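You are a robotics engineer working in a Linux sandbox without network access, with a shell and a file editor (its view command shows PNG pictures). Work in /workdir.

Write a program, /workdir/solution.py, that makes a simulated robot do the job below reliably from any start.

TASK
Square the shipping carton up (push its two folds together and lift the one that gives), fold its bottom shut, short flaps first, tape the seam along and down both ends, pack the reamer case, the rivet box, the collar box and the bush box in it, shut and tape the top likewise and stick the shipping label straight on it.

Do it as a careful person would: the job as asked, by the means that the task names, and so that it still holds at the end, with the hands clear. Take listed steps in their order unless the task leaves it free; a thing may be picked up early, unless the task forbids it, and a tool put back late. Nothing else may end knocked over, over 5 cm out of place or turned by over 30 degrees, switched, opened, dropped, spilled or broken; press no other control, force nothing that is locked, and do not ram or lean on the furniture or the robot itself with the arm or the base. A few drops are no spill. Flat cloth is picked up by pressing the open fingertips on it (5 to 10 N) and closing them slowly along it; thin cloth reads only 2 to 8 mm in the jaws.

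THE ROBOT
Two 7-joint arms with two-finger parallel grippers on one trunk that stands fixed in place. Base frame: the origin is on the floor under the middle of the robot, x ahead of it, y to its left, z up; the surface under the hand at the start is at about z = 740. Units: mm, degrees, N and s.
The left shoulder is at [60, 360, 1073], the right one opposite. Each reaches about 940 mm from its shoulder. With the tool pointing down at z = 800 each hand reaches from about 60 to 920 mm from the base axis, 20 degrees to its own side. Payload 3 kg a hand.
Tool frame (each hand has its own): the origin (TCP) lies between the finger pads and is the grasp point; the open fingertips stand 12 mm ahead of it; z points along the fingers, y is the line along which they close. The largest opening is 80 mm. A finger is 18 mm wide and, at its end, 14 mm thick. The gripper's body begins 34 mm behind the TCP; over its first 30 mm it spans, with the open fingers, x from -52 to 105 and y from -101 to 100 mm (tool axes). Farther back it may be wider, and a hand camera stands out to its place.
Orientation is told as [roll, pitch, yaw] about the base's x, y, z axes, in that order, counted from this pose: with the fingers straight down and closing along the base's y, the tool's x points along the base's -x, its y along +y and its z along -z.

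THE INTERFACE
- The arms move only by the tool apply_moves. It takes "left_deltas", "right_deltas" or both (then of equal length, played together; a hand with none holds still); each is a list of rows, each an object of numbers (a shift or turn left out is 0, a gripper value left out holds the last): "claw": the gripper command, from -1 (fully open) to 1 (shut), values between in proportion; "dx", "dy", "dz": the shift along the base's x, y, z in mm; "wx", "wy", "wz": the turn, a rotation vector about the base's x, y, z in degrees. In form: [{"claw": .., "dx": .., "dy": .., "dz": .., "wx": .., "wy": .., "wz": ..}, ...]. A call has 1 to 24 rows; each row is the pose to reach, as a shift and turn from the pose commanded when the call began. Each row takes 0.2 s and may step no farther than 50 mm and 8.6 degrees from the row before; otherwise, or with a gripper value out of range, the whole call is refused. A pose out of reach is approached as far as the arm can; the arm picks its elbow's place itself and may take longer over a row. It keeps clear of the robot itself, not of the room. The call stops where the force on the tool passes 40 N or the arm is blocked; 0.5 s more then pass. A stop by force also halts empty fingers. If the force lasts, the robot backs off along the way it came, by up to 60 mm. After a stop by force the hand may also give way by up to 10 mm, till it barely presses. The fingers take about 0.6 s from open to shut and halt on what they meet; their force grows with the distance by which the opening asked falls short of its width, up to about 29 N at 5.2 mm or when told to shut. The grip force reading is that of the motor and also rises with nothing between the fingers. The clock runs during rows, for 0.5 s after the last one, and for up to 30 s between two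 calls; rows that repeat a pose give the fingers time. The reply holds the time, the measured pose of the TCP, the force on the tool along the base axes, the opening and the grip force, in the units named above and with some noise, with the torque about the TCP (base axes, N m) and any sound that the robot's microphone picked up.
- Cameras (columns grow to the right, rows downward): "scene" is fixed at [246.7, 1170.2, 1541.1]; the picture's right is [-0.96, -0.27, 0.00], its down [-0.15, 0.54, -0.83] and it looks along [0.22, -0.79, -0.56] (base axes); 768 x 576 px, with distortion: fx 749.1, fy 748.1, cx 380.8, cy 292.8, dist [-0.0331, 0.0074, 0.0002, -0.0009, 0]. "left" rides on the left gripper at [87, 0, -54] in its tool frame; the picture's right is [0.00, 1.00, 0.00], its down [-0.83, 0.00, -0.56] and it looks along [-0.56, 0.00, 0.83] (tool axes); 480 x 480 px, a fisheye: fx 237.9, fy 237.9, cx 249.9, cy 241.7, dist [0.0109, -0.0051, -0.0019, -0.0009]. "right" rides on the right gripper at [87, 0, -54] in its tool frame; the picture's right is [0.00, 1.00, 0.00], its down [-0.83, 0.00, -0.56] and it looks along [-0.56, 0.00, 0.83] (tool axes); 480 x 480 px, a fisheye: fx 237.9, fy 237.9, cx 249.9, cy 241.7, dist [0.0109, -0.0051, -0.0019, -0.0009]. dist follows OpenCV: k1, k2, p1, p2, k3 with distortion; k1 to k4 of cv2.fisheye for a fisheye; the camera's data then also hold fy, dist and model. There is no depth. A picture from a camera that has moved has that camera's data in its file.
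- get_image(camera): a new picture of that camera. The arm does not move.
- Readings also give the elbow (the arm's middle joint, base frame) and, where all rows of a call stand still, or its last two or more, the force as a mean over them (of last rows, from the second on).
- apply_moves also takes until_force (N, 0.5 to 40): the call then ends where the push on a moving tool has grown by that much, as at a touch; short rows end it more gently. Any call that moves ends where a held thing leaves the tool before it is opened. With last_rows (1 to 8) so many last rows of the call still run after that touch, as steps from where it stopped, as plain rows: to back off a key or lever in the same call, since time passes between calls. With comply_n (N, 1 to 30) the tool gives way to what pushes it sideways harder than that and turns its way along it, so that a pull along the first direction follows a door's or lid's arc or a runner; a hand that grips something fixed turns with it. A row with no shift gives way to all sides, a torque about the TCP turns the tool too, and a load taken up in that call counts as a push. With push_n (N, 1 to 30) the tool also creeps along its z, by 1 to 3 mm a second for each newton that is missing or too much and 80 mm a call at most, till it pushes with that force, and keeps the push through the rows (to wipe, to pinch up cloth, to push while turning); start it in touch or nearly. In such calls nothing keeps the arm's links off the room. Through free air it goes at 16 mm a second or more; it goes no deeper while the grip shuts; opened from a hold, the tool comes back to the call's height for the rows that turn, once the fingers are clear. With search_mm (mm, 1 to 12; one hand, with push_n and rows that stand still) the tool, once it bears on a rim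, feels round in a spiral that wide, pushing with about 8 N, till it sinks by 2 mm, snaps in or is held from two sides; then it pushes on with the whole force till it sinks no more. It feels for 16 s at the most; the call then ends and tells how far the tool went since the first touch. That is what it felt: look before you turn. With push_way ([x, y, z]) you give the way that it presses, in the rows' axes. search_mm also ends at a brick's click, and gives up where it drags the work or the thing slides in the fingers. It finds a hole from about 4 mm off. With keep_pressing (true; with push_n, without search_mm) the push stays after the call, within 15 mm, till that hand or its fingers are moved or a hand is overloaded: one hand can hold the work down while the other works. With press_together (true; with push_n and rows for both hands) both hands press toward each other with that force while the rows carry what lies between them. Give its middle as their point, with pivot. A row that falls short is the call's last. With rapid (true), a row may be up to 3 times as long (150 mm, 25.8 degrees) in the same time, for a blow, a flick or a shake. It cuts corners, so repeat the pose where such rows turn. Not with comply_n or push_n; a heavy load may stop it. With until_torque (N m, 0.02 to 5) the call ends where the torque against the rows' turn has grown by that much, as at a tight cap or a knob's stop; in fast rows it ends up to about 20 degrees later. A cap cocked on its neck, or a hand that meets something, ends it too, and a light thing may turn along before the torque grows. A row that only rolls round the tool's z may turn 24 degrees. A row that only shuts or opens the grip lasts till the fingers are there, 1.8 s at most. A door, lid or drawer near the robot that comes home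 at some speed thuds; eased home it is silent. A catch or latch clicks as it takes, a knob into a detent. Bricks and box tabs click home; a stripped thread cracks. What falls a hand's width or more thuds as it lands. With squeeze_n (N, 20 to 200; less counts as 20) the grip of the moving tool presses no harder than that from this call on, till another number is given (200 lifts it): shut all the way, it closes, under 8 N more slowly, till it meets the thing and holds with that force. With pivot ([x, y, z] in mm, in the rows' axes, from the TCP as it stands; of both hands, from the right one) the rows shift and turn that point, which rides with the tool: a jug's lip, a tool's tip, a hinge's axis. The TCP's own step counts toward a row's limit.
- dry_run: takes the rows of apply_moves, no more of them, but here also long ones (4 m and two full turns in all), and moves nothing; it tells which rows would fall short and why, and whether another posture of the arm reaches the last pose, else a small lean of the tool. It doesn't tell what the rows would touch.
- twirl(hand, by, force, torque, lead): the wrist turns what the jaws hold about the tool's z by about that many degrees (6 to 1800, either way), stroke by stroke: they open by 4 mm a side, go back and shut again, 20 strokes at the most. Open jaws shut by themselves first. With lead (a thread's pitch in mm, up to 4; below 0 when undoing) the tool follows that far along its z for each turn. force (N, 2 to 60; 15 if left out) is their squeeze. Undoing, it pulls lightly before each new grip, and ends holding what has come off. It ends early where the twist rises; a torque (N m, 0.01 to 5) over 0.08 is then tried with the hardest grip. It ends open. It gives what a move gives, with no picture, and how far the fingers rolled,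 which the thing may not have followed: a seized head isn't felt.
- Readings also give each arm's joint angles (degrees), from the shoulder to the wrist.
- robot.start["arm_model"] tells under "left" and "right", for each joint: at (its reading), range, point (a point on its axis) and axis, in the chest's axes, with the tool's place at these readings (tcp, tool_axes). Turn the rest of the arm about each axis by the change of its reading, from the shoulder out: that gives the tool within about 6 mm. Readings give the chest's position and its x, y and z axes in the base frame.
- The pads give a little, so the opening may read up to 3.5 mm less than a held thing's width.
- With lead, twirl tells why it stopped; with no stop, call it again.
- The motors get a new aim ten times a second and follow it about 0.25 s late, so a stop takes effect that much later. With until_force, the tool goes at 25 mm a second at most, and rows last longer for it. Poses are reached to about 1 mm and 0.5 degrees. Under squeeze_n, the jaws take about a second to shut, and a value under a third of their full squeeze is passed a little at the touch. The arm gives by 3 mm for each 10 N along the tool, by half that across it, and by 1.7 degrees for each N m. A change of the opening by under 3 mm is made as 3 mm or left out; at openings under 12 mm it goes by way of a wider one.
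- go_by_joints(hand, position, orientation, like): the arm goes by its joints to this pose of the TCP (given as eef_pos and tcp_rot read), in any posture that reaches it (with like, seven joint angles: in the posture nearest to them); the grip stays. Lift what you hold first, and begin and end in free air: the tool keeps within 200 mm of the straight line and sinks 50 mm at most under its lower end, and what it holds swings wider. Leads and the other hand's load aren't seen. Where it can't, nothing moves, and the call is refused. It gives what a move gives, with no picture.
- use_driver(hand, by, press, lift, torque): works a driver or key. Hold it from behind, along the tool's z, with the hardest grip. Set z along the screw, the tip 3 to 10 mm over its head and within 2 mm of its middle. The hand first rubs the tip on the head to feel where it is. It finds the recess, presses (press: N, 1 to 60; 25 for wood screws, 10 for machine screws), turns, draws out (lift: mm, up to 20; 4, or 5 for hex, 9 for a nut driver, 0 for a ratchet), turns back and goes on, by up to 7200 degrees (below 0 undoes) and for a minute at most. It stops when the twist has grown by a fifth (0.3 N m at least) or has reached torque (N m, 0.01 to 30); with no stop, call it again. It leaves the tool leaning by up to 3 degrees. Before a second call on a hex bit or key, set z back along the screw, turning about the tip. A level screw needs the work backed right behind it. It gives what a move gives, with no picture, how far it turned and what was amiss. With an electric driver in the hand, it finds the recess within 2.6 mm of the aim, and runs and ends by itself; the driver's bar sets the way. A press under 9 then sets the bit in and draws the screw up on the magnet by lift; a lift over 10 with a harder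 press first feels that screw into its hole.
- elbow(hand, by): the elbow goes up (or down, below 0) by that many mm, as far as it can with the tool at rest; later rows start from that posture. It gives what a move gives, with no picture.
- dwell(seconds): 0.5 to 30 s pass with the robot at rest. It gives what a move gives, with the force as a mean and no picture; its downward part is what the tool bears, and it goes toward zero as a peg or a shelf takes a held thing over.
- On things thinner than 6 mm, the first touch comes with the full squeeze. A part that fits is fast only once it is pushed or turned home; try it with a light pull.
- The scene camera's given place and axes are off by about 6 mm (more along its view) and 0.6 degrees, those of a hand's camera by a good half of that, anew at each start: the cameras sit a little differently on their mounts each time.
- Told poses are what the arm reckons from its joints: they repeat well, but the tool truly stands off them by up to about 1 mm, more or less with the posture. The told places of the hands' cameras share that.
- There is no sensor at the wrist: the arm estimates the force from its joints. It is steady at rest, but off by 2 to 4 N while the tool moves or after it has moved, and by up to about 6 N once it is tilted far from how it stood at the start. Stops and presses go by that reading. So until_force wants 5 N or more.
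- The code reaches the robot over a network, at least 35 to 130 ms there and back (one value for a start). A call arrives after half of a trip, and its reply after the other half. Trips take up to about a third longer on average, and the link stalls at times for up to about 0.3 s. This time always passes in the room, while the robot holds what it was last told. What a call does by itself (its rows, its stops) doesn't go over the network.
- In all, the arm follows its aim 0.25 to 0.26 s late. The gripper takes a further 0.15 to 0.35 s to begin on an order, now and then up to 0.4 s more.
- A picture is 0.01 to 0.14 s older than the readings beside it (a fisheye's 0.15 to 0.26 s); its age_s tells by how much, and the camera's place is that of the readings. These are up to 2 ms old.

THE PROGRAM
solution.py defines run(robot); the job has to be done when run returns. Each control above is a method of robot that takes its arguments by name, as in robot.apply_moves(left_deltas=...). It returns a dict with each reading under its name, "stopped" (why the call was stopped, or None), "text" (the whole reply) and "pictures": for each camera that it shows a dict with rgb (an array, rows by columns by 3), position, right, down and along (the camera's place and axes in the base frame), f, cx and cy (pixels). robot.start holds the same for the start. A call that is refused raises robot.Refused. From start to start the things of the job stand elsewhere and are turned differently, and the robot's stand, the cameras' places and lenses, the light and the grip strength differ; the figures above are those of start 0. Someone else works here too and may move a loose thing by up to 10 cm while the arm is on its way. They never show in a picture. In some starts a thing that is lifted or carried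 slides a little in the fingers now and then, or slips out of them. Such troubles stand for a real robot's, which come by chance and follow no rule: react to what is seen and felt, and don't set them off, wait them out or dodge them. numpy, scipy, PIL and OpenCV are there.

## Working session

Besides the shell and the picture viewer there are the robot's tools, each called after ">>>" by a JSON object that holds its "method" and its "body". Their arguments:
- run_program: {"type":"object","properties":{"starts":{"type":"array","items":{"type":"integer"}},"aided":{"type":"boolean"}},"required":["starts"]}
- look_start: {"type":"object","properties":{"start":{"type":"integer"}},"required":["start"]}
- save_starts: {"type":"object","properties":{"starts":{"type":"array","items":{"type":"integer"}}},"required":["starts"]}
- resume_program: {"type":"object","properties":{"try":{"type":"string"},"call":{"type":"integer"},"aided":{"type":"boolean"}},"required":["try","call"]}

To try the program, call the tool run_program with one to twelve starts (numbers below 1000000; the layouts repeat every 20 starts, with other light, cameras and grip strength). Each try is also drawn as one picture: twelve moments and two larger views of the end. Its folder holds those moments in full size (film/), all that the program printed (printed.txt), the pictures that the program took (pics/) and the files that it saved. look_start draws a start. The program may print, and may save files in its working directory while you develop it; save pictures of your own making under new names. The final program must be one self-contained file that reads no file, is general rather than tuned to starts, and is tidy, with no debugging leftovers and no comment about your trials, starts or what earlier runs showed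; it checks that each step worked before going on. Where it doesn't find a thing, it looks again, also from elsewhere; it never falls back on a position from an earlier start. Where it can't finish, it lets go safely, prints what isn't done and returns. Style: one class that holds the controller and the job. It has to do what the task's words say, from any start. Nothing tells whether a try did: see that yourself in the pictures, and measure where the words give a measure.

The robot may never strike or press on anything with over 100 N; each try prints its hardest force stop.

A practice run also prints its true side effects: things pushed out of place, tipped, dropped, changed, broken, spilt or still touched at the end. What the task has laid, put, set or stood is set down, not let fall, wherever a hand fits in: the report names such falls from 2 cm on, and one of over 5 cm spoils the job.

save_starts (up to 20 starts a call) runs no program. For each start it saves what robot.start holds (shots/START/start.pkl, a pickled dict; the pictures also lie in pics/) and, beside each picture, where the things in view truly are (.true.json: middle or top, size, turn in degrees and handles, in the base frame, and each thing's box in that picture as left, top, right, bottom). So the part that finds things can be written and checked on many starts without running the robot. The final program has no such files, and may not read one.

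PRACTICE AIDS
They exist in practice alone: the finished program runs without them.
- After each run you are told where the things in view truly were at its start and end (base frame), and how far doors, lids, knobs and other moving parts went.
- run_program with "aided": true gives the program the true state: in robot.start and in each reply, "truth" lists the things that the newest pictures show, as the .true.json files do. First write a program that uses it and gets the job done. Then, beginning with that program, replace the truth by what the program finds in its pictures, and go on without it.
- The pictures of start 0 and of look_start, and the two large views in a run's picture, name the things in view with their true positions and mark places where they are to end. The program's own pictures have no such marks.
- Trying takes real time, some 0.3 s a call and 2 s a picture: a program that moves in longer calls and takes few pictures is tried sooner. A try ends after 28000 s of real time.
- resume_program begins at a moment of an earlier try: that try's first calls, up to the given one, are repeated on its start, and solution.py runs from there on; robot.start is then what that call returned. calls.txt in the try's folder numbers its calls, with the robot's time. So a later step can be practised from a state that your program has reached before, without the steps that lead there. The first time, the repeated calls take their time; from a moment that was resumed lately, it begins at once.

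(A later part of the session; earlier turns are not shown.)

```bash
cd /workdir; for r in 070 071; do echo == $r; ./lg ${r}_start23 170 | grep -vE "look_over|go_by|stand_by|find_carton|release_gun|PIC|let_go|tip_over|park" | head -44; done
```

```text
== 070
 CARTON [390.2 65.1] yaw 9.1 moved 128 flaps [52 48 88 80] shear 2 fit 0.26; [572.6 84.6] yaw 7.7 moved 64 flaps [52 52 80 78] shear 0 fit 0.18; [432. 108.5] yaw -44.6 mo
STEP stow_gun #128
#129 t=377.8 hover_gun R [406 -439 959] [0 0 2] F[-1 0 0] o56 
 SEEN red tape gun [748.6 42.4 900.9] 171.3 fit ('SEARCH', [0.15, 1.14], [-0.08, -0.99, -0.08])
 SEEN red tape gun [748.6 42.4 900.9] 171.3 fit ([], False)
#141 t=398.9 grasp_gun R [652 59 888] [0 -25 -5] F[0 1 1] o80 
#142 t=402.1 grasp_gun R [652 59 830] [0 -25 -5] F[0 2 1] o80 the right forearm leant on something, up to 11 N: 
#143 t=404.2 grasp_gun R [652 59 830] [0 -25 -5] F[-1 0 4] o55g35 the right forearm leant on something, up to 11 N: 
#144 t=407.4 tip_gun R [635 61 1126] [0 -25 -5] F[0 2 -4] o55g35 the right forearm leant on something, up to 10 N: 
#145 t=411.6 put_down R [394 -376 1114] [-45 0 120] F[1 1 -3] o55g34 
#146 t=412.7 put_down R [395 -376 1083] [-45 0 120] F[0 0 -2] o54g34 right hand out of reach, approached as far as the arm can: row 2 (row 2: the arm would meet the robot
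MISHAP a pose is out of reach
#151 t=415.2 raise_elbow R [394 -376 1083] [-45 0 120] F[0 1 -3] o54g34 right hand out of reach, approached as far as the arm can: row 1
#153 t=417.4 put_down R [393 -375 1114] [-45 0 120] F[0 1 -3] o54g34 
#154 t=418.5 put_down R [394 -376 1084] [-45 0 120] F[0 0 -2] o54g34 right hand out of reach, approached as far as the arm can: row 2 (row 2: the arm would meet the robot
#155 t=419.4 raise_elbow R [394 -375 1084] [-45 0 120] F[0 1 -2] o54g34 right hand out of reach, approached as far as the arm can: row 1
#157 t=421.7 put_down R [394 -375 1115] [-45 0 120] F[1 0 -2] o54g34 
#158 t=422.8 put_down R [394 -375 1083] [-45 0 120] F[0 0 -2] o54g34 right hand out of reach, approached as far as the arm can: row 2 (row 2: the arm would meet the robot
#159 t=423.7 raise_elbow R [394 -375 1084] [-45 0 120] F[0 0 -2] o54g34 right hand out of reach, approached as far as the arm can: row 1
#161 t=425.4 lower R [394 -375 1083] [-45 0 120] F[0 0 -2] o54g33 right hand out of reach, approached as far as the arm can: row 1 (row 1: the arm would meet the robot's 
 CARTON [355.2 58. ] yaw 9.0 moved 8 flaps [52 50 86 88] shear 2 fit 0.44; err [1.7 3. ] Bb=50 fbf=52 lbf=88 ltf=1 lw=88 rbf=88 rtf=0
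#174 t=454.1 hover_gun R [662 56 1090] [0 0 171] F[0 1 0] o56 
 SEEN red tape gun [492.8 -83. 772.4] -65.9 fit ('SEARCH', [0.41, 2.04], [-0.02, -0.03, 1.0]) err [4.8 10. ] -0.9 tilt 0
#187 t=476.4 hover_gun R [528 -164 962] [0 0 -66] F[0 0 2] o56 
 SEEN red tape gun [487.9 -89.4 769. ] -64.0 fit ([0.73], True) err [-0.1 3.6] 1.0 tilt 0
#189 t=479.4 grasp_gun R [511 -137 829] [0 0 -64] F[-1 1 1] o50 
#190 t=482.6 grasp_gun R [511 -137 769] [0 0 -64] F[0 1 2] o50 
#191 t=484.6 grasp_gun R [511 -137 769] [0 0 -64] F[-1 0 1] o22g35 
#192 t=487.7 shift_gun R [511 -137 1030] [0 0 -64] F[0 0 -4] o22g35 
#193 t=490.7 put_down R [371 -439 1030] [0 0 2] F[0 0 -4] o22g35 
#194 t=494.5 put_down R [372 -440 784] [0 0 2] F[0 0 -3] o22g34 
#199 t=503.1 hover_gun R [407 -439 959] [0 0 2] F[-2 0 1] o56 
 SEEN red tape gun [321. -439.8 769. ] 2.4 fit ([0.73], True) err [-1. 1.2] 0.4 tilt 0
 CARTON [354.8 58. ] yaw 9.0 moved 0 flaps [52 50 84 88] shear 2 fit 0.45; err [1.3 3. ] Bb=50 fbf=52 lbf=88 ltf=1 lw=88 rbf=88 rtf=0
TROUBLE a pose is out of reach 
== 071
 CARTON [517. 51.7] yaw -0.7 moved 1 flaps [52 52 86 90] shear 4 fit 0.46; err [0.5 2.2] Bb=50 fbf=52 lbf=89 ltf=0 lw=88 rbf=89 rtf=0
STEP stow_gun #125
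#126 t=496.4 hover_gun R [406 -438 959] [0 0 2] F[-1 0 2] o56 stops so far: 1, the hardest at 40 N
 SEEN red tape gun [324.1 -239.7 776.1] -33.7 fit ('SEARCH', [0.42, 1.67], [0.04, -0.01, 1.0]) err [6.1 8.3] -0.7 tilt 0
#139 t=517.7 hover_gun R [396 -289 966] [0 0 -34] F[0 1 0] o56 stops so far: 1, the hardest at 40 N
 SEEN red tape gun [317.1 -245.6 769. ] -32.5 fit ([0.72], True) err [-0.9 2.4] 0.5 tilt 0
#141 t=520.7 grasp_gun R [361 -274 829] [0 0 -32] F[0 0 1] o50 stops so far: 1, the hardest at 40 N
#142 t=524.0 grasp_gun R [361 -274 769] [0 0 -32] F[0 0 1] o50 stops so far: 1, the hardest at 40 N
#143 t=526.0 grasp_gun R [361 -274 769] [0 0 -33] F[0 0 2] o22g35 stops so far: 1, the hardest at 40 N
#144 t=528.0 shift_gun R [361 -274 869] [0 0 -33] F[0 1 -4] o22g36 stops so far: 1, the hardest at 40 N
#145 t=530.2 put_down R [371 -439 869] [0 0 2] F[-1 1 -4] o22g35 stops so far: 1, the hardest at 40 N
#146 t=531.7 put_down R [372 -439 785] [0 0 2] F[0 1 -3] o22g35 stops so far: 1, the hardest at 40 N
#151 t=539.8 hover_gun R [407 -439 959] [0 0 2] F[0 0 0] o56 stops so far: 1, the hardest at 40 N
 SEEN red tape gun [321.2 -440.6 769. ] 2.4 fit ([0.73], True) err [-0.8 0.4] 0.4 tilt 0
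 CARTON [517.1 51.9] yaw -1.2 moved 0 flaps [52 52 86 90] shear 3 fit 0.47; err [0.6 2.4] Bb=50 Bt=1 fbf=52 lbf=89 ltf=0 lw=88 rbf=89 rtf=0
RECOVERED
```

```bash
cd /workdir; ls; ls src dev | head -200; wc -l src/*.py
```

```text
__pycache__
ctx
dev
lg
pics
runs
shots
sm
solution.py
src
src_047
src_051
src_053
src_058
start0
tp
dev:
_e.py
base.py
c1.py
c2.py
c3.py
c4.py
c5.py
c6.py
c7.py
c8.py
c9.py
cam.py
chk1.py
chk2.py
chk3.py
d1.py
d2.py
d3.py
d4.py
d4b.py
d5.py
d6.py
d7.py
e1.py
e1.txt
e2.py
e3.py
e4.py
e5.py
e52.py
e53.py
e54.py
e55.py
e60.py
e61.py
e62.py
e63.py
e64.py
e65.py
e66.py
e67.py
e68.py
e69.py
ed.py
f1.py
f2.py
f3.py
fuzz.py
g1.py
g2.py
g3.py
g4.py
g6.py
g7.py
g8.py
h1.py
h2.py
j.py
k.py
k3.py
kin.py
kin2.py
lay.py
m1.py
mk.sh
mont.py
mounts.pkl
off.py
q1.py
q2.py
q3.py
s1.py
s2.py
s3.py
s4.py
scenes.pkl
st.py
t.py
v.py

src:
aid.py
final.py
lay.py
mk
p1_head.py
p1_see.py
p2_motion.py
p3_vision.py
p4_job.py
r.py
t.py
   141 src/aid.py
     4 src/final.py
     1 src/lay.py
   152 src/p1_head.py
   447 src/p1_see.py
   153 src/p2_motion.py
   100 src/p3_vision.py
   892 src/p4_job.py
     5 src/r.py
     3 src/t.py
  1898 total
```

```bash
cd /workdir/src; cat p1_head.py p2_motion.py
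```

```text
"""Make up a shipping carton, pack four boxes in it, tape it shut and label it.

Poses are 4 x 4 matrices in the base frame (mm, degrees). The frame of the standing carton
lies in the middle of its walls, with x along the seam, away from the robot, and z up.
"""
import contextlib
import functools
import itertools
import math
from types import SimpleNamespace

import cv2
import numpy as np
from scipy.optimize import least_squares
from scipy.spatial.transform import Rotation

X, Y, Z = np.eye(3)
TABLE = 740.0
DOWN = np.diag([-1.0, 1.0, -1.0])
HANDS = ("left", "right")
SIDE = {"left": 1, "right": -1}


def sin(degrees):
    return math.sin(math.radians(degrees))


def cos(degrees):
    return math.cos(math.radians(degrees))


def wrap(angle, period=360.0, middle=0.0):
    return (angle - middle + period / 2) % period - period / 2 + middle


def rot(axis, degrees):
    return Rotation.from_rotvec(np.asarray(axis, float) * degrees, degrees=True).as_matrix()


def frame(origin=(0, 0, 0), axes=np.eye(3)):
    pose = np.eye(4)
    pose[:3, :3], pose[:3, 3] = axes, origin
    return pose


def level(x, y, z, yaw=0.0):
    return frame((x, y, z), rot(Z, yaw))


def shift(x, y, z):
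    return frame((x, y, z))


def turn(axis, degrees):
    return frame(axes=rot(axis, degrees))


def place(pose, points):
    return np.asarray(points, float) @ pose[:3, :3].T + pose[:3, 3]


def yaw_of(pose):
    return math.degrees(math.atan2(pose[1, 0], pose[0, 0]))


def tool(point, along, x):
    """Tool pose with the TCP at point, the fingers along a direction and the camera toward x."""
    z, x = np.asarray(along, float), np.asarray(x, float)
    return frame(point, np.stack([x, np.cross(z, x), z], 1))


def leaning(outward, lean, tip):
    """Tool that leans outward, camera on that side, with its fingertips' inner edge at tip."""
    outward = np.asarray(outward, float)
    x, z = outward * cos(lean) - Z * sin(lean), -outward * sin(lean) - Z * cos(lean)
    return tool(np.asarray(tip, float) - 12 * z - 9 * x, z, x)


def gap(start, end):
    """Shift and rotation vector from one pose to another."""
    turning = Rotation.from_matrix(end[:3, :3] @ start[:3, :3].T).as_rotvec(degrees=True)
    return end[:3, 3] - start[:3, 3], turning


def apart(start, end):
    return tuple(np.linalg.norm(part) for part in gap(start, end))


def blend(start, end, share):
    step, turning = gap(start, end)
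    return frame(start[:3, 3] + share * step, rot(turning, share) @ start[:3, :3])


def raised(poses, height):
    return [shift(0, 0, height) @ pose for pose in poses]


def descent(pose):
    return [shift(0, 0, height) @ pose for height in range(0, 101, 20)]


def rim(outline, count=6):
    """Points spread along the edges of an outline."""
    edges = np.roll(outline, -1, 0) - outline
    return np.concatenate([outline + edges * k / count for k in range(count)])


def clearance(points, outlines):
    """Least distance of points from convex outlines, seen from above; below zero inside one."""
    least = np.inf
    for outline in outlines:
        corners = outline[:, :2]
        edges = np.roll(corners, -1, 0) - corners
        offsets = points[:, None, :2] - corners
        along = np.clip((offsets * edges).sum(2) / (edges ** 2).sum(1), 0, 1)
        distance = np.linalg.norm(offsets - along[..., None] * edges, axis=2).min(1)
        inside = np.ptp(1 * (edges[:, 0] * offsets[..., 1] > edges[:, 1] * offsets[..., 0]), axis=1) == 0
        least = np.where(inside, -distance, distance).min(initial=least)
    return least


def rectangle(pose, x0, x1, y0, y1):
    return place(pose, [(x0, y0, 0), (x1, y0, 0), (x1, y1, 0), (x0, y1, 0)])


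BOXES = {
    "rivet box": (85, 55, 36),
    "collar box": (70, 50, 36),
    "bush box": (60, 45, 34),
    "reamer case": (125, 40, 24),
}
COLOURS = {"rivet box": "blue", "collar box": "green", "bush box": "pale", "reamer case": "orange"}
PACKED = {  # grip on the box; place of the TCP, side of the camera and pitch in the carton's frame
    "bush box": ((0, 17), (0, 14, 1), -Y, 6),
    "collar box": ((0, 17), (0, -14, 1), Y, 6),
    "reamer case": ((1, 0), (8, -27, 31), -X, 0),
    "rivet box": ((1, -6), (8, 27, 36), -X, 0),
}
WALLS = ((Y, 78, 108, 52), (-Y, 78, 108, 52), (X, 108, 78, 47), (-X, 108, 78, 47))  # side, distance, half width, top
OPEN, SPREAD, FOLDED, CLOSED = (0, 0, 0, 0), (-49, -49, 0, 0), (48, 48, 85, 85), (90, 90, 90, 90)  # flap angles
OUTLOOKS = ((560, 330, 1150, 25, -100), (470, 230, 1200, 15, 0), (400, 380, 1130, 15, -40), (620, 190, 1150, 20, 40))
GUN_OUTLOOKS = ((650, 230, 1180, 15, -90), (380, 230, 1180, 15, -40), (470, 230, 1200, 15, 0))
HAND_BODY = [(105, 15, -48), (20, 101, -34), (-20, 101, -34), (-52, 15, -46),
             (-52, -15, -46), (-20, -101, -34), (20, -101, -34), (105, -15, -48)]
ELBOW_UP, ELBOW_OUT = [0, -20, 0, 140, 0, 60, -50], [-45, 40, 60, 125, -90, 35, -20]  # joint angles
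GUN_GRIP = 53  # in the gun's frame, which lies mid-handle with x toward the roll
GUN_ROLL = (131, 25, 0)
GUN_OUTLINE = np.array([(-60, 0, 0), (77, -30, 0), (248, -46, 0), (248, 30, 0), (187, 80, 0), (77, 80, 0)])
PLATE = np.array([(49, 15), (49, -37), (153, -37), (235, 37)])  # the gun's side plate, seen from outside
PLATE_EDGE = np.array([(4, -4), (4, 4), (-2, 4), (-16, -6)])  # steps inward from its corners
GUN_HOLD = tool((GUN_GRIP - 236, 34, 0), -Z, -X)  # the tool, seen from the roller
CAMERA = tool((87, 0, -54), (-sin(34), 0, cos(34)), Y)  # in the frame of its tool


class Trouble(Exception):
    """A step did not work."""


def require(condition, complaint):
    if not condition:
        raise Trouble(complaint)


class Packer:
    def __init__(self, robot):
        self.robot = robot
        self.now = robot.start
        self.aim = {hand: self.pose(hand) for hand in HANDS}
        self.sounds = ""
        self.mount = {hand: np.eye(4) for hand in HANDS}
        self.wood, self.boxes, self.sizes = {}, {}, dict(BOXES)
        self.gun = self.gun_home = self.label = self.carton = self.flaps = self.spot = self.slant = None
        self.near_edge = self.left_edge = self.leaflet = None
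        self.tumbled = set()
        self.foot = None  # how far the squared carton reaches below its middle
        self.load = {}  # what a hand holds, as the way to put it down

    # ---------------------------------------------------------------- moving

    def call(self, name, **arguments):
        reply = getattr(self.robot, name)(**arguments)
        if "left_eef_pos" in reply:
            self.now = reply
        self.sounds += f" {reply.get('heard') or ''}"
        return reply

    def pose(self, hand):
        turned = Rotation.from_euler("xyz", self.now[hand + "_tcp_rot"], degrees=True)
        return frame(self.now[hand + "_eef_pos"], turned.as_matrix() @ DOWN)

    def force(self, hand):
        return np.array(self.now[hand + "_ft_force"])

    def opening(self, hand):
        return self.now[hand + "_opening"]

    def move(self, left=None, right=None, opening=None, mm=40, deg=8, hold=0, **options):
        """Lead the hands through poses, in step. True if an until_force touch ended the move."""
        paths = {hand: [path] if isinstance(path, np.ndarray) else list(path)
                 for hand, path in zip(HANDS, (left, right)) if path is not None}
        rows, last = [], {hand: self.aim[hand] for hand in paths}
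        for index in range(max(map(len, paths.values()))):
            goal = {hand: path[min(index, len(path) - 1)] for hand, path in paths.items()}
            sizes = [apart(last[hand], goal[hand]) for hand in paths]
            count = max(1, math.ceil(max(max(far / mm, angle / deg) for far, angle in sizes) - 1e-6))
            rows += [{hand: blend(last[hand], goal[hand], (k + 1) / count) for hand in paths}
                     for k in range(count)]
            last = goal
        rows += [last] * hold
        for first in range(0, len(rows), 24):
            if self.play(rows[first:first + 24], opening, options):
                return True
        return False

    def play(self, rows, opening, options):
        deltas = {}
        for hand in rows[0]:
            claw = {} if opening is None else {"claw": 1 - opening / 40}
            steps = [np.concatenate(gap(self.aim[hand], row[hand])).tolist() for row in rows]
            deltas[hand + "_deltas"] = [dict(zip(("dx", "dy", "dz", "wx", "wy", "wz"), step), **claw)
                                        for step in steps]
        reply = self.call("apply_moves", **deltas, **options)
        short = False
        for hand, goal in rows[-1].items():
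            far, angle = apart(goal, self.pose(hand))
            give = 6 + 0.6 * np.linalg.norm(self.force(hand))
            short |= "out of reach" in reply["text"] and (far > give or angle > give)
        for hand, goal in rows[-1].items():
            self.aim[hand] = self.pose(hand) if short or reply["stopped"] else goal
        stop = (reply["stopped"] or "").split(";")[0]
        touched = "as much as was asked" in stop
        require(touched or not stop, stop)
        require(touched or not short, "a pose is out of reach")
        return touched

    def both(self, pairs, **options):
        left, right = zip(*pairs)
        return self.move(left, right, **options)

    def one(self, hand, path, **options):
        return self.move(**{hand: path}, **options)

    def grip(self, hand, opening, hold=2):
        self.one(hand, self.aim[hand], opening=opening, hold=hold)
        return self.opening(hand)

    @staticmethod
    def heading(hand, pose):
        """Yaw of a tool, counted within the travel of that hand's last joint."""
        camera = pose[:2, 0] - pose[:2, 2] * pose[2, 0] / min(pose[2, 2], -0.3)
        return wrap(math.degrees(math.atan2(-camera[1], -camera[0])), 360, -55 * SIDE[hand])

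    @staticmethod
    def stretch(hand, pose):
        """Distance from the shoulder to the wrist for a tool pose."""
        return np.linalg.norm(place(pose, (0, 0, -207)) - (60, 360 * SIDE[hand], 1073))

    def route(self, hand, goal, height):
        """Up to a height, across to above the goal, turning the way that the wrist can, and down."""
        start = self.aim[hand]
        above = [shift(0, 0, max(0, height - pose[2, 3])) @ pose for pose in (start, goal)]
        first, second = self.heading(hand, start), self.heading(hand, goal)
        middle = blend(*above, 0.5)
        if abs(first - second) > 140:
            middle[:3, :3] = rot(Z, (first + second) / 2) @ DOWN
        while self.stretch(hand, middle) < 300:
            middle[0, 3] += 10
        return [above[0], middle, above[1], goal]

    def travel(self, left=None, right=None, height=1010, **options):
        goals = {hand: goal for hand, goal in zip(HANDS, (left, right)) if goal is not None}
        self.move(**{hand: self.route(hand, goal, height) for hand, goal in goals.items()},
                  **{"mm": 48, "deg": 8.4, **options})

    def aside(self, hand, yaw=0):
        """Waiting pose of a hand beside the working spot; yaw counts toward camera outward."""
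        middle = 0 if self.spot is None else self.spot[1]
        return frame((480, middle + 340 * SIDE[hand], 1060), rot(Z, -yaw * SIDE[hand]) @ DOWN)

    def stand_by(self, hands=HANDS, yaw=0, **options):
        """Take hands to their waiting poses, with the elbows up."""
        self.travel(**{hand: self.aside(hand, yaw) for hand in hands}, **options)
        for hand in hands:
            joints = self.now[hand + "_joint angles"]
            if max(abs(joints[2]), abs(joints[4])) > 35:
                with contextlib.suppress(self.robot.Refused):
                    self.go_by_joints(hand, self.aside(hand, yaw), ELBOW_UP[:6] + [-yaw])

    def park(self, hand):
        """Take a hand well out of the other one's way."""
        self.travel(**{hand: frame((420, 540 * SIDE[hand], 1100), DOWN)})

    def raise_elbow(self, hand):
        """Bring an elbow that has swung out and down back up, with the tool at rest."""
        with contextlib.suppress(self.robot.Refused):
            if self.now[hand + "_elbow"][2] < 1360:
                self.call("elbow", hand=hand, by=1400 - self.now[hand + "_elbow"][2])

    def go_by_joints(self, hand, goal, like):
        """Go to a pose through free air, into the posture nearest to the given joint angles."""
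        angles = Rotation.from_matrix(goal[:3, :3] @ DOWN).as_euler("xyz", degrees=True)
        reply = self.call("go_by_joints", hand=hand, position=goal[:3, 3].tolist(),
                          orientation=angles.tolist(), like=like)
        self.aim[hand] = self.pose(hand) if reply["stopped"] else goal
        require(not reply["stopped"], reply["stopped"])
```

```bash
cd /workdir/src; sed -n 1,450p p4_job.py
```

```text
    # ---------------------------------------------------------------- making room

    def footprint(self, name, pose=None):
        length, width, _ = self.sizes[name]
        pose = self.boxes[name] if pose is None else pose
        return rectangle(pose, -length / 2, length / 2, -width / 2, width / 2)

    def fixtures(self):
        """Outlines of what must stay where it is: gun, label feeder, and the leaflet with what it hides."""
        return [rectangle(self.gun, -62, 80, -14, 14), rectangle(self.gun, 77, 187, -30, 80),
                rectangle(self.gun, 187, 248, -46, 30), rectangle(self.label, -35, 86, -61, 61),
                place(self.leaflet, [(0, -215, 0), (300, -400, 0), (300, 400, 0), (0, 215, 0)])]

    def footprints(self, but):
        return [self.footprint(name) for name in self.boxes if name != but]

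    def choose_spot(self):
        """Where the carton is worked on: clear of the fixtures, its near end within the gun's reach.

        Where the fixtures push it far to the left it stands at a slant, which spares the right wrist.
        """
        for x in range(560, 400, -5):
            y = least = math.sqrt(248 ** 2 - (x - 365) ** 2) - 153
            while clearance(rim(rectangle(level(x, y, 0), -135, 135, -300, 110), 12), self.fixtures()[:4]) < 15:
                y += 5
            if clearance(rim(rectangle(level(x, y, 0), -135, 135, -260, 110)), self.fixtures()[4:]) > 25:
                break
        self.spot = np.array([max(x, self.near_edge + 130), y])
        self.slant = 9 * ramp(y - least, 30, 90) * ramp(-x, -550, -520)

    def home(self, height):
        return level(*self.spot, TABLE + height, self.slant)

    def slide_path(self, flat):
        """Poses of the flat carton on its way to the working spot, kept off the fixtures."""
        start, goal = flat @ shift(75, 0, 0), level(*self.spot, TABLE, -90) @ shift(75, 0, 0)

        def path(bulge):
            return [frame(math.sin(math.pi * share) ** 0.5 * bulge) @ blend(start, goal, share)
                    @ shift(-75, 0, 0) for share in np.linspace(0, 1, 13)]

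        def merit(bulge):
            rims = [rim(rectangle(pose, -105, 255, -126, 126), 10) for pose in path(bulge)[1:]]
            return min(clearance(np.concatenate(rims), self.fixtures()), 20) - 0.05 * np.abs(bulge).sum()

        return path(max((np.array([x, y, 0]) for x in range(-90, 1, 30) for y in (0, 30, 60)), key=merit))

    def swept(self):
        """Outlines of where the carton and the hands will be while it is slid, squared, turned and packed."""
        outlines = [rectangle(pose, *sides) for pose in (level(*self.spot, TABLE), self.home(0))
                    for sides in ((-160, 160, -270, 100), (-100, 100, 0, 140), (-45, 45, 0, 155))]
        if self.foot is None:
            outlines += [rectangle(pose, -105, 255, -126, 126) for pose in self.slide_path(self.carton)]
        return outlines

    def reach(self, hand, poses):
        """How far the least convenient of some poses lies within the reach of an arm."""
        return min(min(250 - abs(self.stretch(hand, pose) - 545), 125 - abs(self.heading(hand, pose) + 45 * SIDE[hand]))
                   for pose in poses)

    def room(self, poses, opening, target, carton=None):
        """Least room between a hand in some poses and all things but its target."""
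        fingers = rim(rectangle(shift(0, 0, 12), -10, 10, -opening / 2 - 14, opening / 2 + 14), 3)
        body = rim(np.array(HAND_BODY, float), 3)
        points = np.concatenate([place(pose, [*fingers, *body, *(body - 60 * Z)]) for pose in poses])
        solids = [(self.footprint(name), self.sizes[name][2]) for name in self.boxes if name != target]
        solids += list(zip(self.fixtures(), (45, 58, 58, 76)))[3 * (target == "tape gun"):]
        solids.append((rectangle(self.label, -58, 0, -39, 39), 76))
        rooms = [clearance(points[points[:, 2] < TABLE + height + 4], [outline]) for outline, height in solids]
        x, y, z = place(np.linalg.inv(self.leaflet), points).T
        rooms.append(np.maximum(np.abs(y) - 217, 0.59 * z - 0.81 * x - 4).min())
        if self.foot or carton is not None:
            x, y, z = place(np.linalg.inv(self.carton if self.foot else carton), points).T
            flare = 58 * (self.flaps == SPREAD or not self.foot) * np.interp(z, (48, 95, 115, 125), (0, 1, 1, 0))
            rooms.append(np.max([np.abs(x) - 111, np.abs(y) - 80 - flare, z - 130], 0).min())
        return min(rooms)

    def in_the_way(self, name):
        return clearance(rim(self.footprint(name)), self.swept()) < 8 or self.best_grasp(name, True).room < 4

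    def make_room(self):
        """Set the boxes aside that lie in the way or could not be taken for packing."""
        self.stand_by()
        views = self.look(*HANDS)
        for name in self.boxes:
            self.find_box(name, views, good=0.25)
        for _ in range(12):
            blocking = [name for name in self.boxes if self.in_the_way(name)]
            if not blocking:
                return
            self.set_aside(min(blocking, key=lambda name: self.best_grasp(name, False).cost
                               - 0.2 * self.boxes[name][1, 3]))
        raise Trouble("the boxes could not be moved out of the way")

    def free_place(self, name):
        others, fixtures, swept, options = self.footprints(name), self.fixtures(), self.swept(), []
        for x, y, yaw in itertools.product(np.arange(self.near_edge + 50, 760, 15),
                                           np.arange(self.spot[1] + 130, self.left_edge - 30, 15), (0, 90)):
            pose = level(x, y, TABLE + self.sizes[name][2], yaw)
            edge = rim(self.footprint(name, pose), 4)
            room = min(clearance(edge, others) - 30, clearance(edge, fixtures) - 35,
                       edge[:, 0].min() - self.near_edge - 20, self.left_edge - edge[:, 1].max() - 20)
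            if room > -20:
                cramped = max(0, 320 - math.hypot(x - 60, y - 360))
                remote = abs(y - self.left_edge) + abs(x - self.spot[0] - 50) / 4
                options.append((min(room, 8) - 0.3 * cramped - 0.01 * remote, pose))
        for _, pose in sorted(options, key=lambda option: -option[0]):
            if clearance(rim(self.footprint(name, pose)), swept) > 15 and self.best_grasp(name, True, pose).room > 12:
                return pose
        raise Trouble(f"there is no free place for the {name}")

    # ---------------------------------------------------------------- handling the boxes, with the left hand

    def best_grasp(self, name, packing, box=None):
        """The best grasp on a box: shallow and at its set place for packing, else deep and anywhere.

        A grip names the size that the jaws span and how far toward the camera they take it.
        """
        box, size, depth = self.boxes[name] if box is None else box, self.sizes[name], 9 if packing else 18
        grips = [(1, offset) for offset in (0, -8, 8, -16, 16)] + [(0, 0)] * (size[0] <= 70)
        carton, options = self.home(53) if packing else None, []
        grips, pitches = ([PACKED[name][0]], [0]) if packing else (grips, (0, 18, 35))
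        for (across, offset), way, pitch, lean in itertools.product(grips, (-1, 1), pitches, (0, -5, 5, -10, 10)):
            upright = box @ turn(Z, 90 * (1 - across)) @ tool((way * offset, 0, 12 - depth + abs(lean) / 4), -Z, way * X)
            pose, upright = upright @ turn(X, lean) @ turn(Y, pitch), upright @ turn(Y, pitch)
            opening = min(80, size[across] + 16)
            room = min(self.room(descent(pose), opening, name, carton), self.reach("left", descent(pose)))
            cost = (30 * max(0, 8 - room) + abs(self.heading("left", pose) + 40) / 4
                    + max(0, 320 - self.stretch("left", shift(0, 0, 90) @ pose))
                    + 2 * abs(lean) + pitch + 3 * abs(offset) * (not packing) + 50 * (1 - across))
            options.append(SimpleNamespace(cost=cost, room=room, upright=upright, pose=pose, opening=opening,
                                           span=size[across], depth=depth))
        return min(options, key=lambda option: option.cost)

    def carry(self, goal, **options):
        """Lead the left hand low over the boxes where its way is clear, else above everything."""
        start = self.aim["left"]
        for height in (0, 830, 900, 960, 1040):
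            corners = [start] + self.route("left", goal, max(height, goal[2, 3]))
            way = [blend(*pair, share) for pair in zip(corners[1:3], corners[2:4]) for share in np.linspace(0.1, 1, 10)]
            short = np.linalg.norm(goal[:2, 3] - start[:2, 3]) < 20 and apart(start, goal)[1] < 15
            if short or height and self.room(way + raised(way, -35), 80, self.load.get("left", [""])[0]) > 12:
                break
        self.travel(left=goal, height=max(height, goal[2, 3]), **options)

    def hover(self, name, packing):
        """Follow a box until it is seen where it was expected. Returns the grasp, if there is room for one."""
        self.park("right")
        moved = True
        for _ in range(6):
            before, grasp = self.boxes[name], self.best_grasp(name, packing)
            if grasp.room < 0 or not moved:
                return grasp if grasp.room >= 0 else None
            self.carry(shift(0, 0, 90) @ grasp.pose, opening=grasp.opening, hold=1)
            views = self.look("left")
            self.find_box(name, views)
            self.check_neighbours(name, views)
            moved = apart(before, self.boxes[name])[0] > 15
        raise Trouble(f"the {name} does not stay in one place")

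    def pick(self, name, grasp):
        """Grasp a box and lift it. Returns the tool's pose in the frame of the box's top."""
        clear = grasp.depth + 8 + max(0, 36 - self.sizes[name][2])
        self.carry(shift(0, 0, clear) @ grasp.pose, opening=grasp.opening, mm=25)
        require(not self.move(left=grasp.pose, mm=5, hold=1, until_force=10), f"the fingers missed the {name}")
        require(abs(self.grip("left", 0, 3) - grasp.span) < 5, f"the fingers did not close on the {name}")
        box, held = self.boxes[name], np.linalg.inv(self.boxes[name]) @ grasp.upright
        self.load["left"] = name, lambda: self.set_down(name, held, box)
        self.move(left=shift(0, 0, 45) @ grasp.upright, mm=15)
        require(self.opening("left") > grasp.span - 5, f"the {name} slipped out")
        return held

    def release(self, hand, extra):
        self.grip(hand, min(80, self.opening(hand) + extra))
        del self.load[hand]

    def set_down(self, name, held, box):
        pose = max((box @ turn(Z, half) @ held for half in (0, 180)),
                   key=lambda pose: min(8, self.room(descent(pose), self.opening("left") + 14, name),
                                        self.reach("left", descent(pose)))
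                   - abs(self.heading("left", pose) + 40) / 120)
        self.carry(shift(0, 0, 16) @ pose)
        self.move(left=shift(0, 0, -1) @ pose, mm=4, hold=1, until_force=8)
        self.release("left", 14)
        self.move(left=shift(0, 0, 90) @ pose, hold=1)
        self.boxes[name] = box

    def plan_drag(self, hand, name, top, outline, others, grasp_room):
        """Poses of a hand that draws a thing by its top to where grasp_room, given the shift, is larger."""
        options = []
        for angle, distance in itertools.product(range(0, 360, 20), (50, 90, 130)):
            way = rot(Z, angle) @ X
            poses = [leaning(way, 32, top + (10 + step) * way) for step in np.linspace(0, distance, 5)]
            edge = np.concatenate([rim(outline) + share * distance * way for share in (0.3, 0.65, 1)])
            room = min(10, self.room(poses + raised(poses, 15) + descent(poses[-1]), 20, name),
                       clearance(edge, others), self.reach(hand, poses + descent(poses[-1])),
                       edge[:, 0].min() - self.near_edge, self.left_edge - edge[:, 1].max())
            options.append((room, distance, frame(distance * way), poses))
        room, _, step, poses = max(sorted(options, key=lambda option: -option[0])[:16],
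                                   key=lambda option: 3 * option[0] - option[1] / 20 + min(grasp_room(option[2]), 25))
        require(room > -8, f"there is no room to get at the {name}")
        return step, poses

    def drag(self, hand, name, poses, push):
        self.one(hand, raised([poses[-1], poses[0]], 40), opening=20, mm=25)
        require(self.one(hand, shift(0, 0, -12) @ poses[0], mm=4, until_force=7), f"the fingers missed the {name}")
        self.one(hand, self.aim[hand], hold=3, push_n=push, push_way=[0, 0, -1])
        self.one(hand, frame(gap(poses[0], poses[-1])[0]) @ self.aim[hand], mm=10, push_n=push, push_way=[0, 0, -1])
        self.aim[hand] = self.pose(hand)
        self.one(hand, raised(poses[-1:], 20) + raised(poses[-1:], 150), opening=20, hold=1)

    def set_aside(self, name):
        """Carry a box to a free place or, if there is no room to grasp it, draw it into the open."""
        grasp, box = self.hover(name, False), self.boxes[name]
        if grasp:
            goal = self.free_place(name)
            self.set_down(name, self.pick(name, grasp), goal)
            self.find_box(name, self.look("left"))
            return
        step, poses = self.plan_drag("left", name, box[:3, 3], self.footprint(name), self.footprints(name) + self.fixtures(),
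                                     lambda step: self.best_grasp(name, False, step @ box).room)
        self.carry(shift(0, 0, 150) @ poses[-1], opening=80, hold=1)
        self.find_box(name, self.look("left"), good=0.25)
        if apart(box, self.boxes[name])[0] < 12:
            self.drag("left", name, poses, 9)
            self.boxes[name] = step @ box

    # ---------------------------------------------------------------- squaring and turning

    def slide_flat(self):
        """Press the fingertips of both hands on the flat carton and slide it to the working spot."""
        def hands(pose, height):
            return [pose @ between @ tool(125 * outward + height * Z, -Z, outward) for outward in (-X, X)]

        for _ in range(8):
            before, between = self.carton, shift(75, 0, 0) @ turn(Z, wrap(-90 - yaw_of(self.carton)) / 2)
            self.travel(*hands(before, 160), height=900, opening=60, hold=1)
            self.find_flat(self.look(*HANDS), around(place(before, (75, 0, 0)), 120))
            path = self.slide_path(self.carton)
            far, angle = apart(path[0], path[-1])
            if far < 10 and angle < 3:
                return
            if apart(before, self.carton)[0] > 20:
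                if any(self.in_the_way(name) for name in self.boxes):
                    self.make_room()
                continue
            self.both([hands(self.carton, 45)])
            self.both([hands(self.carton, 24)], mm=5)
            self.both([hands(self.carton, 24)], hold=5, push_n=9)
            self.both([hands(pose, 24) for pose in path], mm=15, deg=5, hold=1, push_n=9)
            self.both([hands(path[-1], 80)], hold=1)
            self.aim = {hand: self.pose(hand) for hand in HANDS}
            self.carton = path[-1]
        raise Trouble("the flat carton could not be slid to the working spot")

    @staticmethod
    def on_folds(flat, angle, lift, pinch, lean_left=0.0, lean_right=0.0):
        """Both hands on the folds of a carton opened by angle, its front wall lifted by lift."""
        corner = np.array([105, 0, 3 * max(cos(lift), cos(angle - lift))])
        first = corner + 210 * np.array([-cos(lift), 0, sin(lift)])
        second = corner + 150 * np.array([cos(angle - lift), 0, sin(angle - lift)])
        inward = pinch * (second - first) / np.linalg.norm(second - first)
        card_left = 3 * max(sin(lift + lean_left), sin(angle - lift - lean_left))
        card_right = 3 * max(sin(angle - lift + lean_right), sin(lift - lean_right))
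        left = frame(first + inward, rot(Y, -lean_left)) @ tool((-9 - card_left, 0, 11), -Z, -X)
        right = frame(second - inward, rot(Y, lean_right)) @ tool(
            (9 + card_right, 0, 11 - 5 * min(1, angle / 30) * (angle > lift)), -Z, X)
        left[2, 3] = max(left[2, 3], 1.5 + 12 * cos(lean_left) + 9 * sin(lean_left))
        return flat @ left, flat @ right

    def square(self, overbend=134):
        """Push the folds together, lift the one that gives, and bend past square so that it stays."""
        self.make_room()
        self.slide_flat()
        flat = self.carton

        def beside(off, height):
            return (flat @ tool((-105 - off, 0, height), -Z, -X), flat @ tool((255 + off, 0, height), -Z, X))

        def opened(angle, lift=None):
            if lift is None:
                lift = np.interp(angle, (22, 40, 60, 90, 110, 130, 150), (22, 28, 30, 39, 48, 62, 74))
            return self.on_folds(flat, angle, lift, 1.5, min(42, max(0, angle - lift - 47)), max(0, lift - 47))

        self.stand_by(yaw=90, opening=60)
        self.both([beside(22, 150), beside(22, 30)])
        self.both([beside(22, 14)], mm=8)
        self.both([beside(9, 14)], mm=4)
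        self.both([self.on_folds(flat, 0, 0, 11)], mm=2, hold=2)
        self.both([self.on_folds(flat, a, a, pinch) for a, pinch in ((3, 11), (7, 11), (14, 6), (22, 3))], mm=3)
        self.both([self.on_folds(flat, a, lift, 3) for a, lift in ((30, 26), (40, 28), (50, 29))], mm=8)
        self.both([opened(angle) for angle in np.linspace(60, overbend, 10)], mm=12, hold=1)
        self.call("dwell", seconds=20)
        self.both([opened(angle) for angle in np.linspace(overbend, 104, 6)]
                  + [opened(*pair) for pair in np.linspace((104, 45), (88, 4), 5)], mm=15, hold=1)
        outward = flat[:3, 0]
        self.move(right=frame(55 * outward - 5 * Z) @ self.aim["right"], mm=8)
        self.move(left=frame(-25 * outward) @ self.aim["left"], mm=6, hold=1)
        self.carton, self.foot = flat @ shift(12, 0, 78) @ turn(X, 90), 126
        require(abs(self.find_carton(OPEN).shear) < 11, "the carton did not stay square")

    def tip_over(self, start, half_width, across, grasp, goal, turning=90):
        """Pinch two walls, turn the carton about the line between the hands and set it down at goal.

        start has x from the left hand to the right one and z up; its -y side comes up.
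        across holds the carton's reach from that line toward +y and toward -z.
        """
        up = rot(X, 0.39 * turning) @ Z

        def hands(pose, off):
            pair = []
            for outward in (-X, X):
                z, x = -(outward + up) * sin(45), (outward - up) * sin(45)
                pair.append(pose @ tool(outward * (half_width + off) + (0, *grasp) - 12 * z + 9 * x, z, x))
            return pair

        path = []
        for share in np.linspace(0, 1, 16):
            angle = share * turning
            height = TABLE + across[0] * sin(angle) + across[1] * cos(angle) + 10
            where = start[:2, 3] + (goal - start[:2, 3]) * share
            yaw = self.slant - 90 + wrap(yaw_of(start) + 90 - self.slant) * (1 - share)
            path.append(level(*where, height, yaw) @ turn(X, -angle))
        self.stand_by(yaw=90, opening=52)
        self.both([raised(hands(start, 45), 60), hands(start, 30)])
        self.both([hands(start, 10)], mm=10, hold=2)
        free = self.force("right") - self.force("left")
        for off in (-4, -6, -8):
            self.both([hands(start, off)], mm=2.5, hold=2)
            pinch = (self.force("right") - self.force("left") - free) @ start[:3, 0] / 2
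            if pinch > 7:
                break
        require(pinch > 4, "the hands found no hold on the carton")
        self.both([hands(pose, off) for pose in path], mm=15, hold=1)
        landed = shift(0, 0, -9.5) @ path[-1]
        self.both([hands(landed, off)], mm=4, hold=1)
        self.both([hands(landed, 30)], mm=8)
        self.both([raised(hands(landed, 60), 50)])

    def put_right(self):
        """Lift the standing carton back to the working spot if it has come off it."""
        home = self.home(self.foot)
        far, angle = apart(self.carton, home)
        if far > 25 or angle > 8:
            self.tip_over(self.carton @ turn(Z, -90), 78, (108, self.foot), (0, 25), self.spot, 0)
            self.carton = home
            self.find_carton(self.flaps)

    def stand_up(self):
        """Stand the tube on its top flaps."""
        self.tip_over(self.carton @ turn(X, -90), 108, (126, 78), (0, 25), self.spot)
        self.carton = self.home(self.foot) @ turn(Z, -90)
        self.find_carton(OPEN)

    def swing_round(self):
        """Turn the carton by a flap until its seam will point at the robot."""
        grasp, goal = tool((0, 76.5, 113), -Z, X), self.home(self.foot) @ turn(Z, 180)
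        self.stand_by(yaw=90, opening=40)
        self.move(right=[self.carton @ shift(0, 0, 60) @ grasp, self.carton @ grasp])
        require(self.grip("right", 0, 4) < 6, "the fingers missed the flap")
        self.move(right=[blend(self.carton, goal, share) @ shift(0, 0, 1) @ grasp
                         for share in np.linspace(0, 1, 13)], mm=20, hold=1)
        self.grip("right", 30)
        self.move(right=goal @ shift(0, 0, 60) @ grasp)
        self.carton = goal @ turn(Z, 180)
        self.find_carton(OPEN)

    def lay_down(self):
        """First quarter turn, about the long walls' middles: the taped end goes toward the leaflet."""
        self.tip_over(self.carton @ turn(Z, -90), 78, (108, 126), (0, 15), self.spot + (20, 0))
        self.carton = shift(20, 0, 0) @ self.home(108) @ turn(Y, 90)
        self.find_carton(CLOSED)

    def set_upright(self):
        """Second quarter turn: the taped end goes down."""
        self.tip_over(self.carton @ turn(Y, -90) @ turn(Z, -90), 78, (54, 108), (-25, 0), self.spot)
        self.carton, self.foot = self.home(53), 53
        self.find_carton(OPEN)

    # ---------------------------------------------------------------- folding

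    def on_long_flap(self, outward, angle, reach, lean, off=0.0, inside=False):
        """Fingers on a long flap that is folded in by angle, reach from its hinge, off short of it."""
        hinge = 75 * outward + 51 * Z
        along, face = Z * cos(angle) - outward * sin(angle), outward * cos(angle) + Z * sin(angle)
        x, z = outward * cos(lean) - Z * sin(lean), -outward * sin(lean) - Z * cos(lean)
        if inside and angle + lean > 0:
            tip = hinge + 75 * along - off * x + (75 - reach) * z
        elif inside:
            tip = hinge + reach * along - off * face
        elif angle + lean < 90:
            tip = hinge + reach * along + (3 + off) * face + 18 * x
        else:
            tip = hinge + (reach - 18) * along + (3 + off) * face
        return self.carton @ leaning(outward, lean, tip)

    def spread(self):
        """Bend both long flaps out, which makes room for the hands."""
        def hands(angle, off=0.0):
            return [self.on_long_flap(outward, angle, 55, 35, off, True) for outward in (Y, -Y)]

        self.put_right()
        self.stand_by(yaw=90, opening=60)
        self.both([raised(hands(0, -60), 70), raised(hands(0, 8), 35), hands(0, 8)])
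        self.both([hands(angle) for angle in np.linspace(0, -90, 10)], hold=14)
        self.both([hands(angle) for angle in (-70, -50, -30)]
                  + [raised(hands(-30, -20), 50), raised(hands(-30, -80), 80)])
        require(self.find_carton(SPREAD).long_flaps.max() < -25, "the long flaps did not stay bent out")

    def fold_short_flaps(self):
        """Each hand takes one flap, so that their pushes cancel."""
        def hands(angle, off=0.0, height=0.0):
            reach = np.interp(angle, (0, 30, 55, 80), (60, 56, 40, 33))
            pair = []
            for end, outward in ((-X, Y), (X, -Y)):
                along, face = Z * cos(angle) - end * sin(angle), end * cos(angle) + Z * sin(angle)
                tip = (159 if angle <= 90 else 145) * end + (47 + height) * Z + reach * along + (3 + off) * face
                pair.append(self.carton @ leaning(outward, 30, tip))
            return pair

        self.both([hands(0, 20, 75), hands(0, 12)], opening=80)
        self.both([hands(angle) for angle in (0, 8, 16, 24, 32, 42, 52, 62, 72, 81, 90, 100, 110)], mm=8, hold=10)
        self.both([hands(90), hands(70), hands(50), hands(50, 0, 70)])

    def fold_long_flaps(self):
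        """The right hand keeps the short flaps down until the left long flap covers them."""
        def holder(height, y=-40):
            return self.carton @ leaning(-Y, 10, (0, y, height))

        def on(outward, angle, off=0.0):
            return self.on_long_flap(outward, angle, 62, 55, off)

        def approach(outward):
            return [shift(0, 0, 50) @ on(outward, -55, 45), on(outward, -55, 45), on(outward, -55, 8)]

        self.move(left=[shift(0, 130, 0) @ self.aim["left"], approach(Y)[0]])
        self.move(left=approach(Y)[1:], right=[holder(150), holder(105)])
        self.move(right=holder(42), mm=10, hold=1)
        self.move(left=[on(Y, angle) for angle in np.linspace(-50, 70, 13)], hold=1)
        self.move(right=[holder(95), holder(130, -130)] + approach(-Y))
        self.move(left=[on(Y, angle) for angle in (78, 86, 95)], hold=1)
        self.move(right=[on(-Y, angle) for angle in np.linspace(-50, 95, 15)], hold=1)
        self.call("dwell", seconds=4)
        self.both([(on(Y, angle), on(-Y, angle)) for angle in (80, 65, 50, 35)] + [(on(Y, 35, 60), on(-Y, 35, 60))])

    def fold(self):
        self.stand_by(yaw=90)
        self.fold_short_flaps()
        self.fold_long_flaps()
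        seen = self.find_carton(FOLDED)
```

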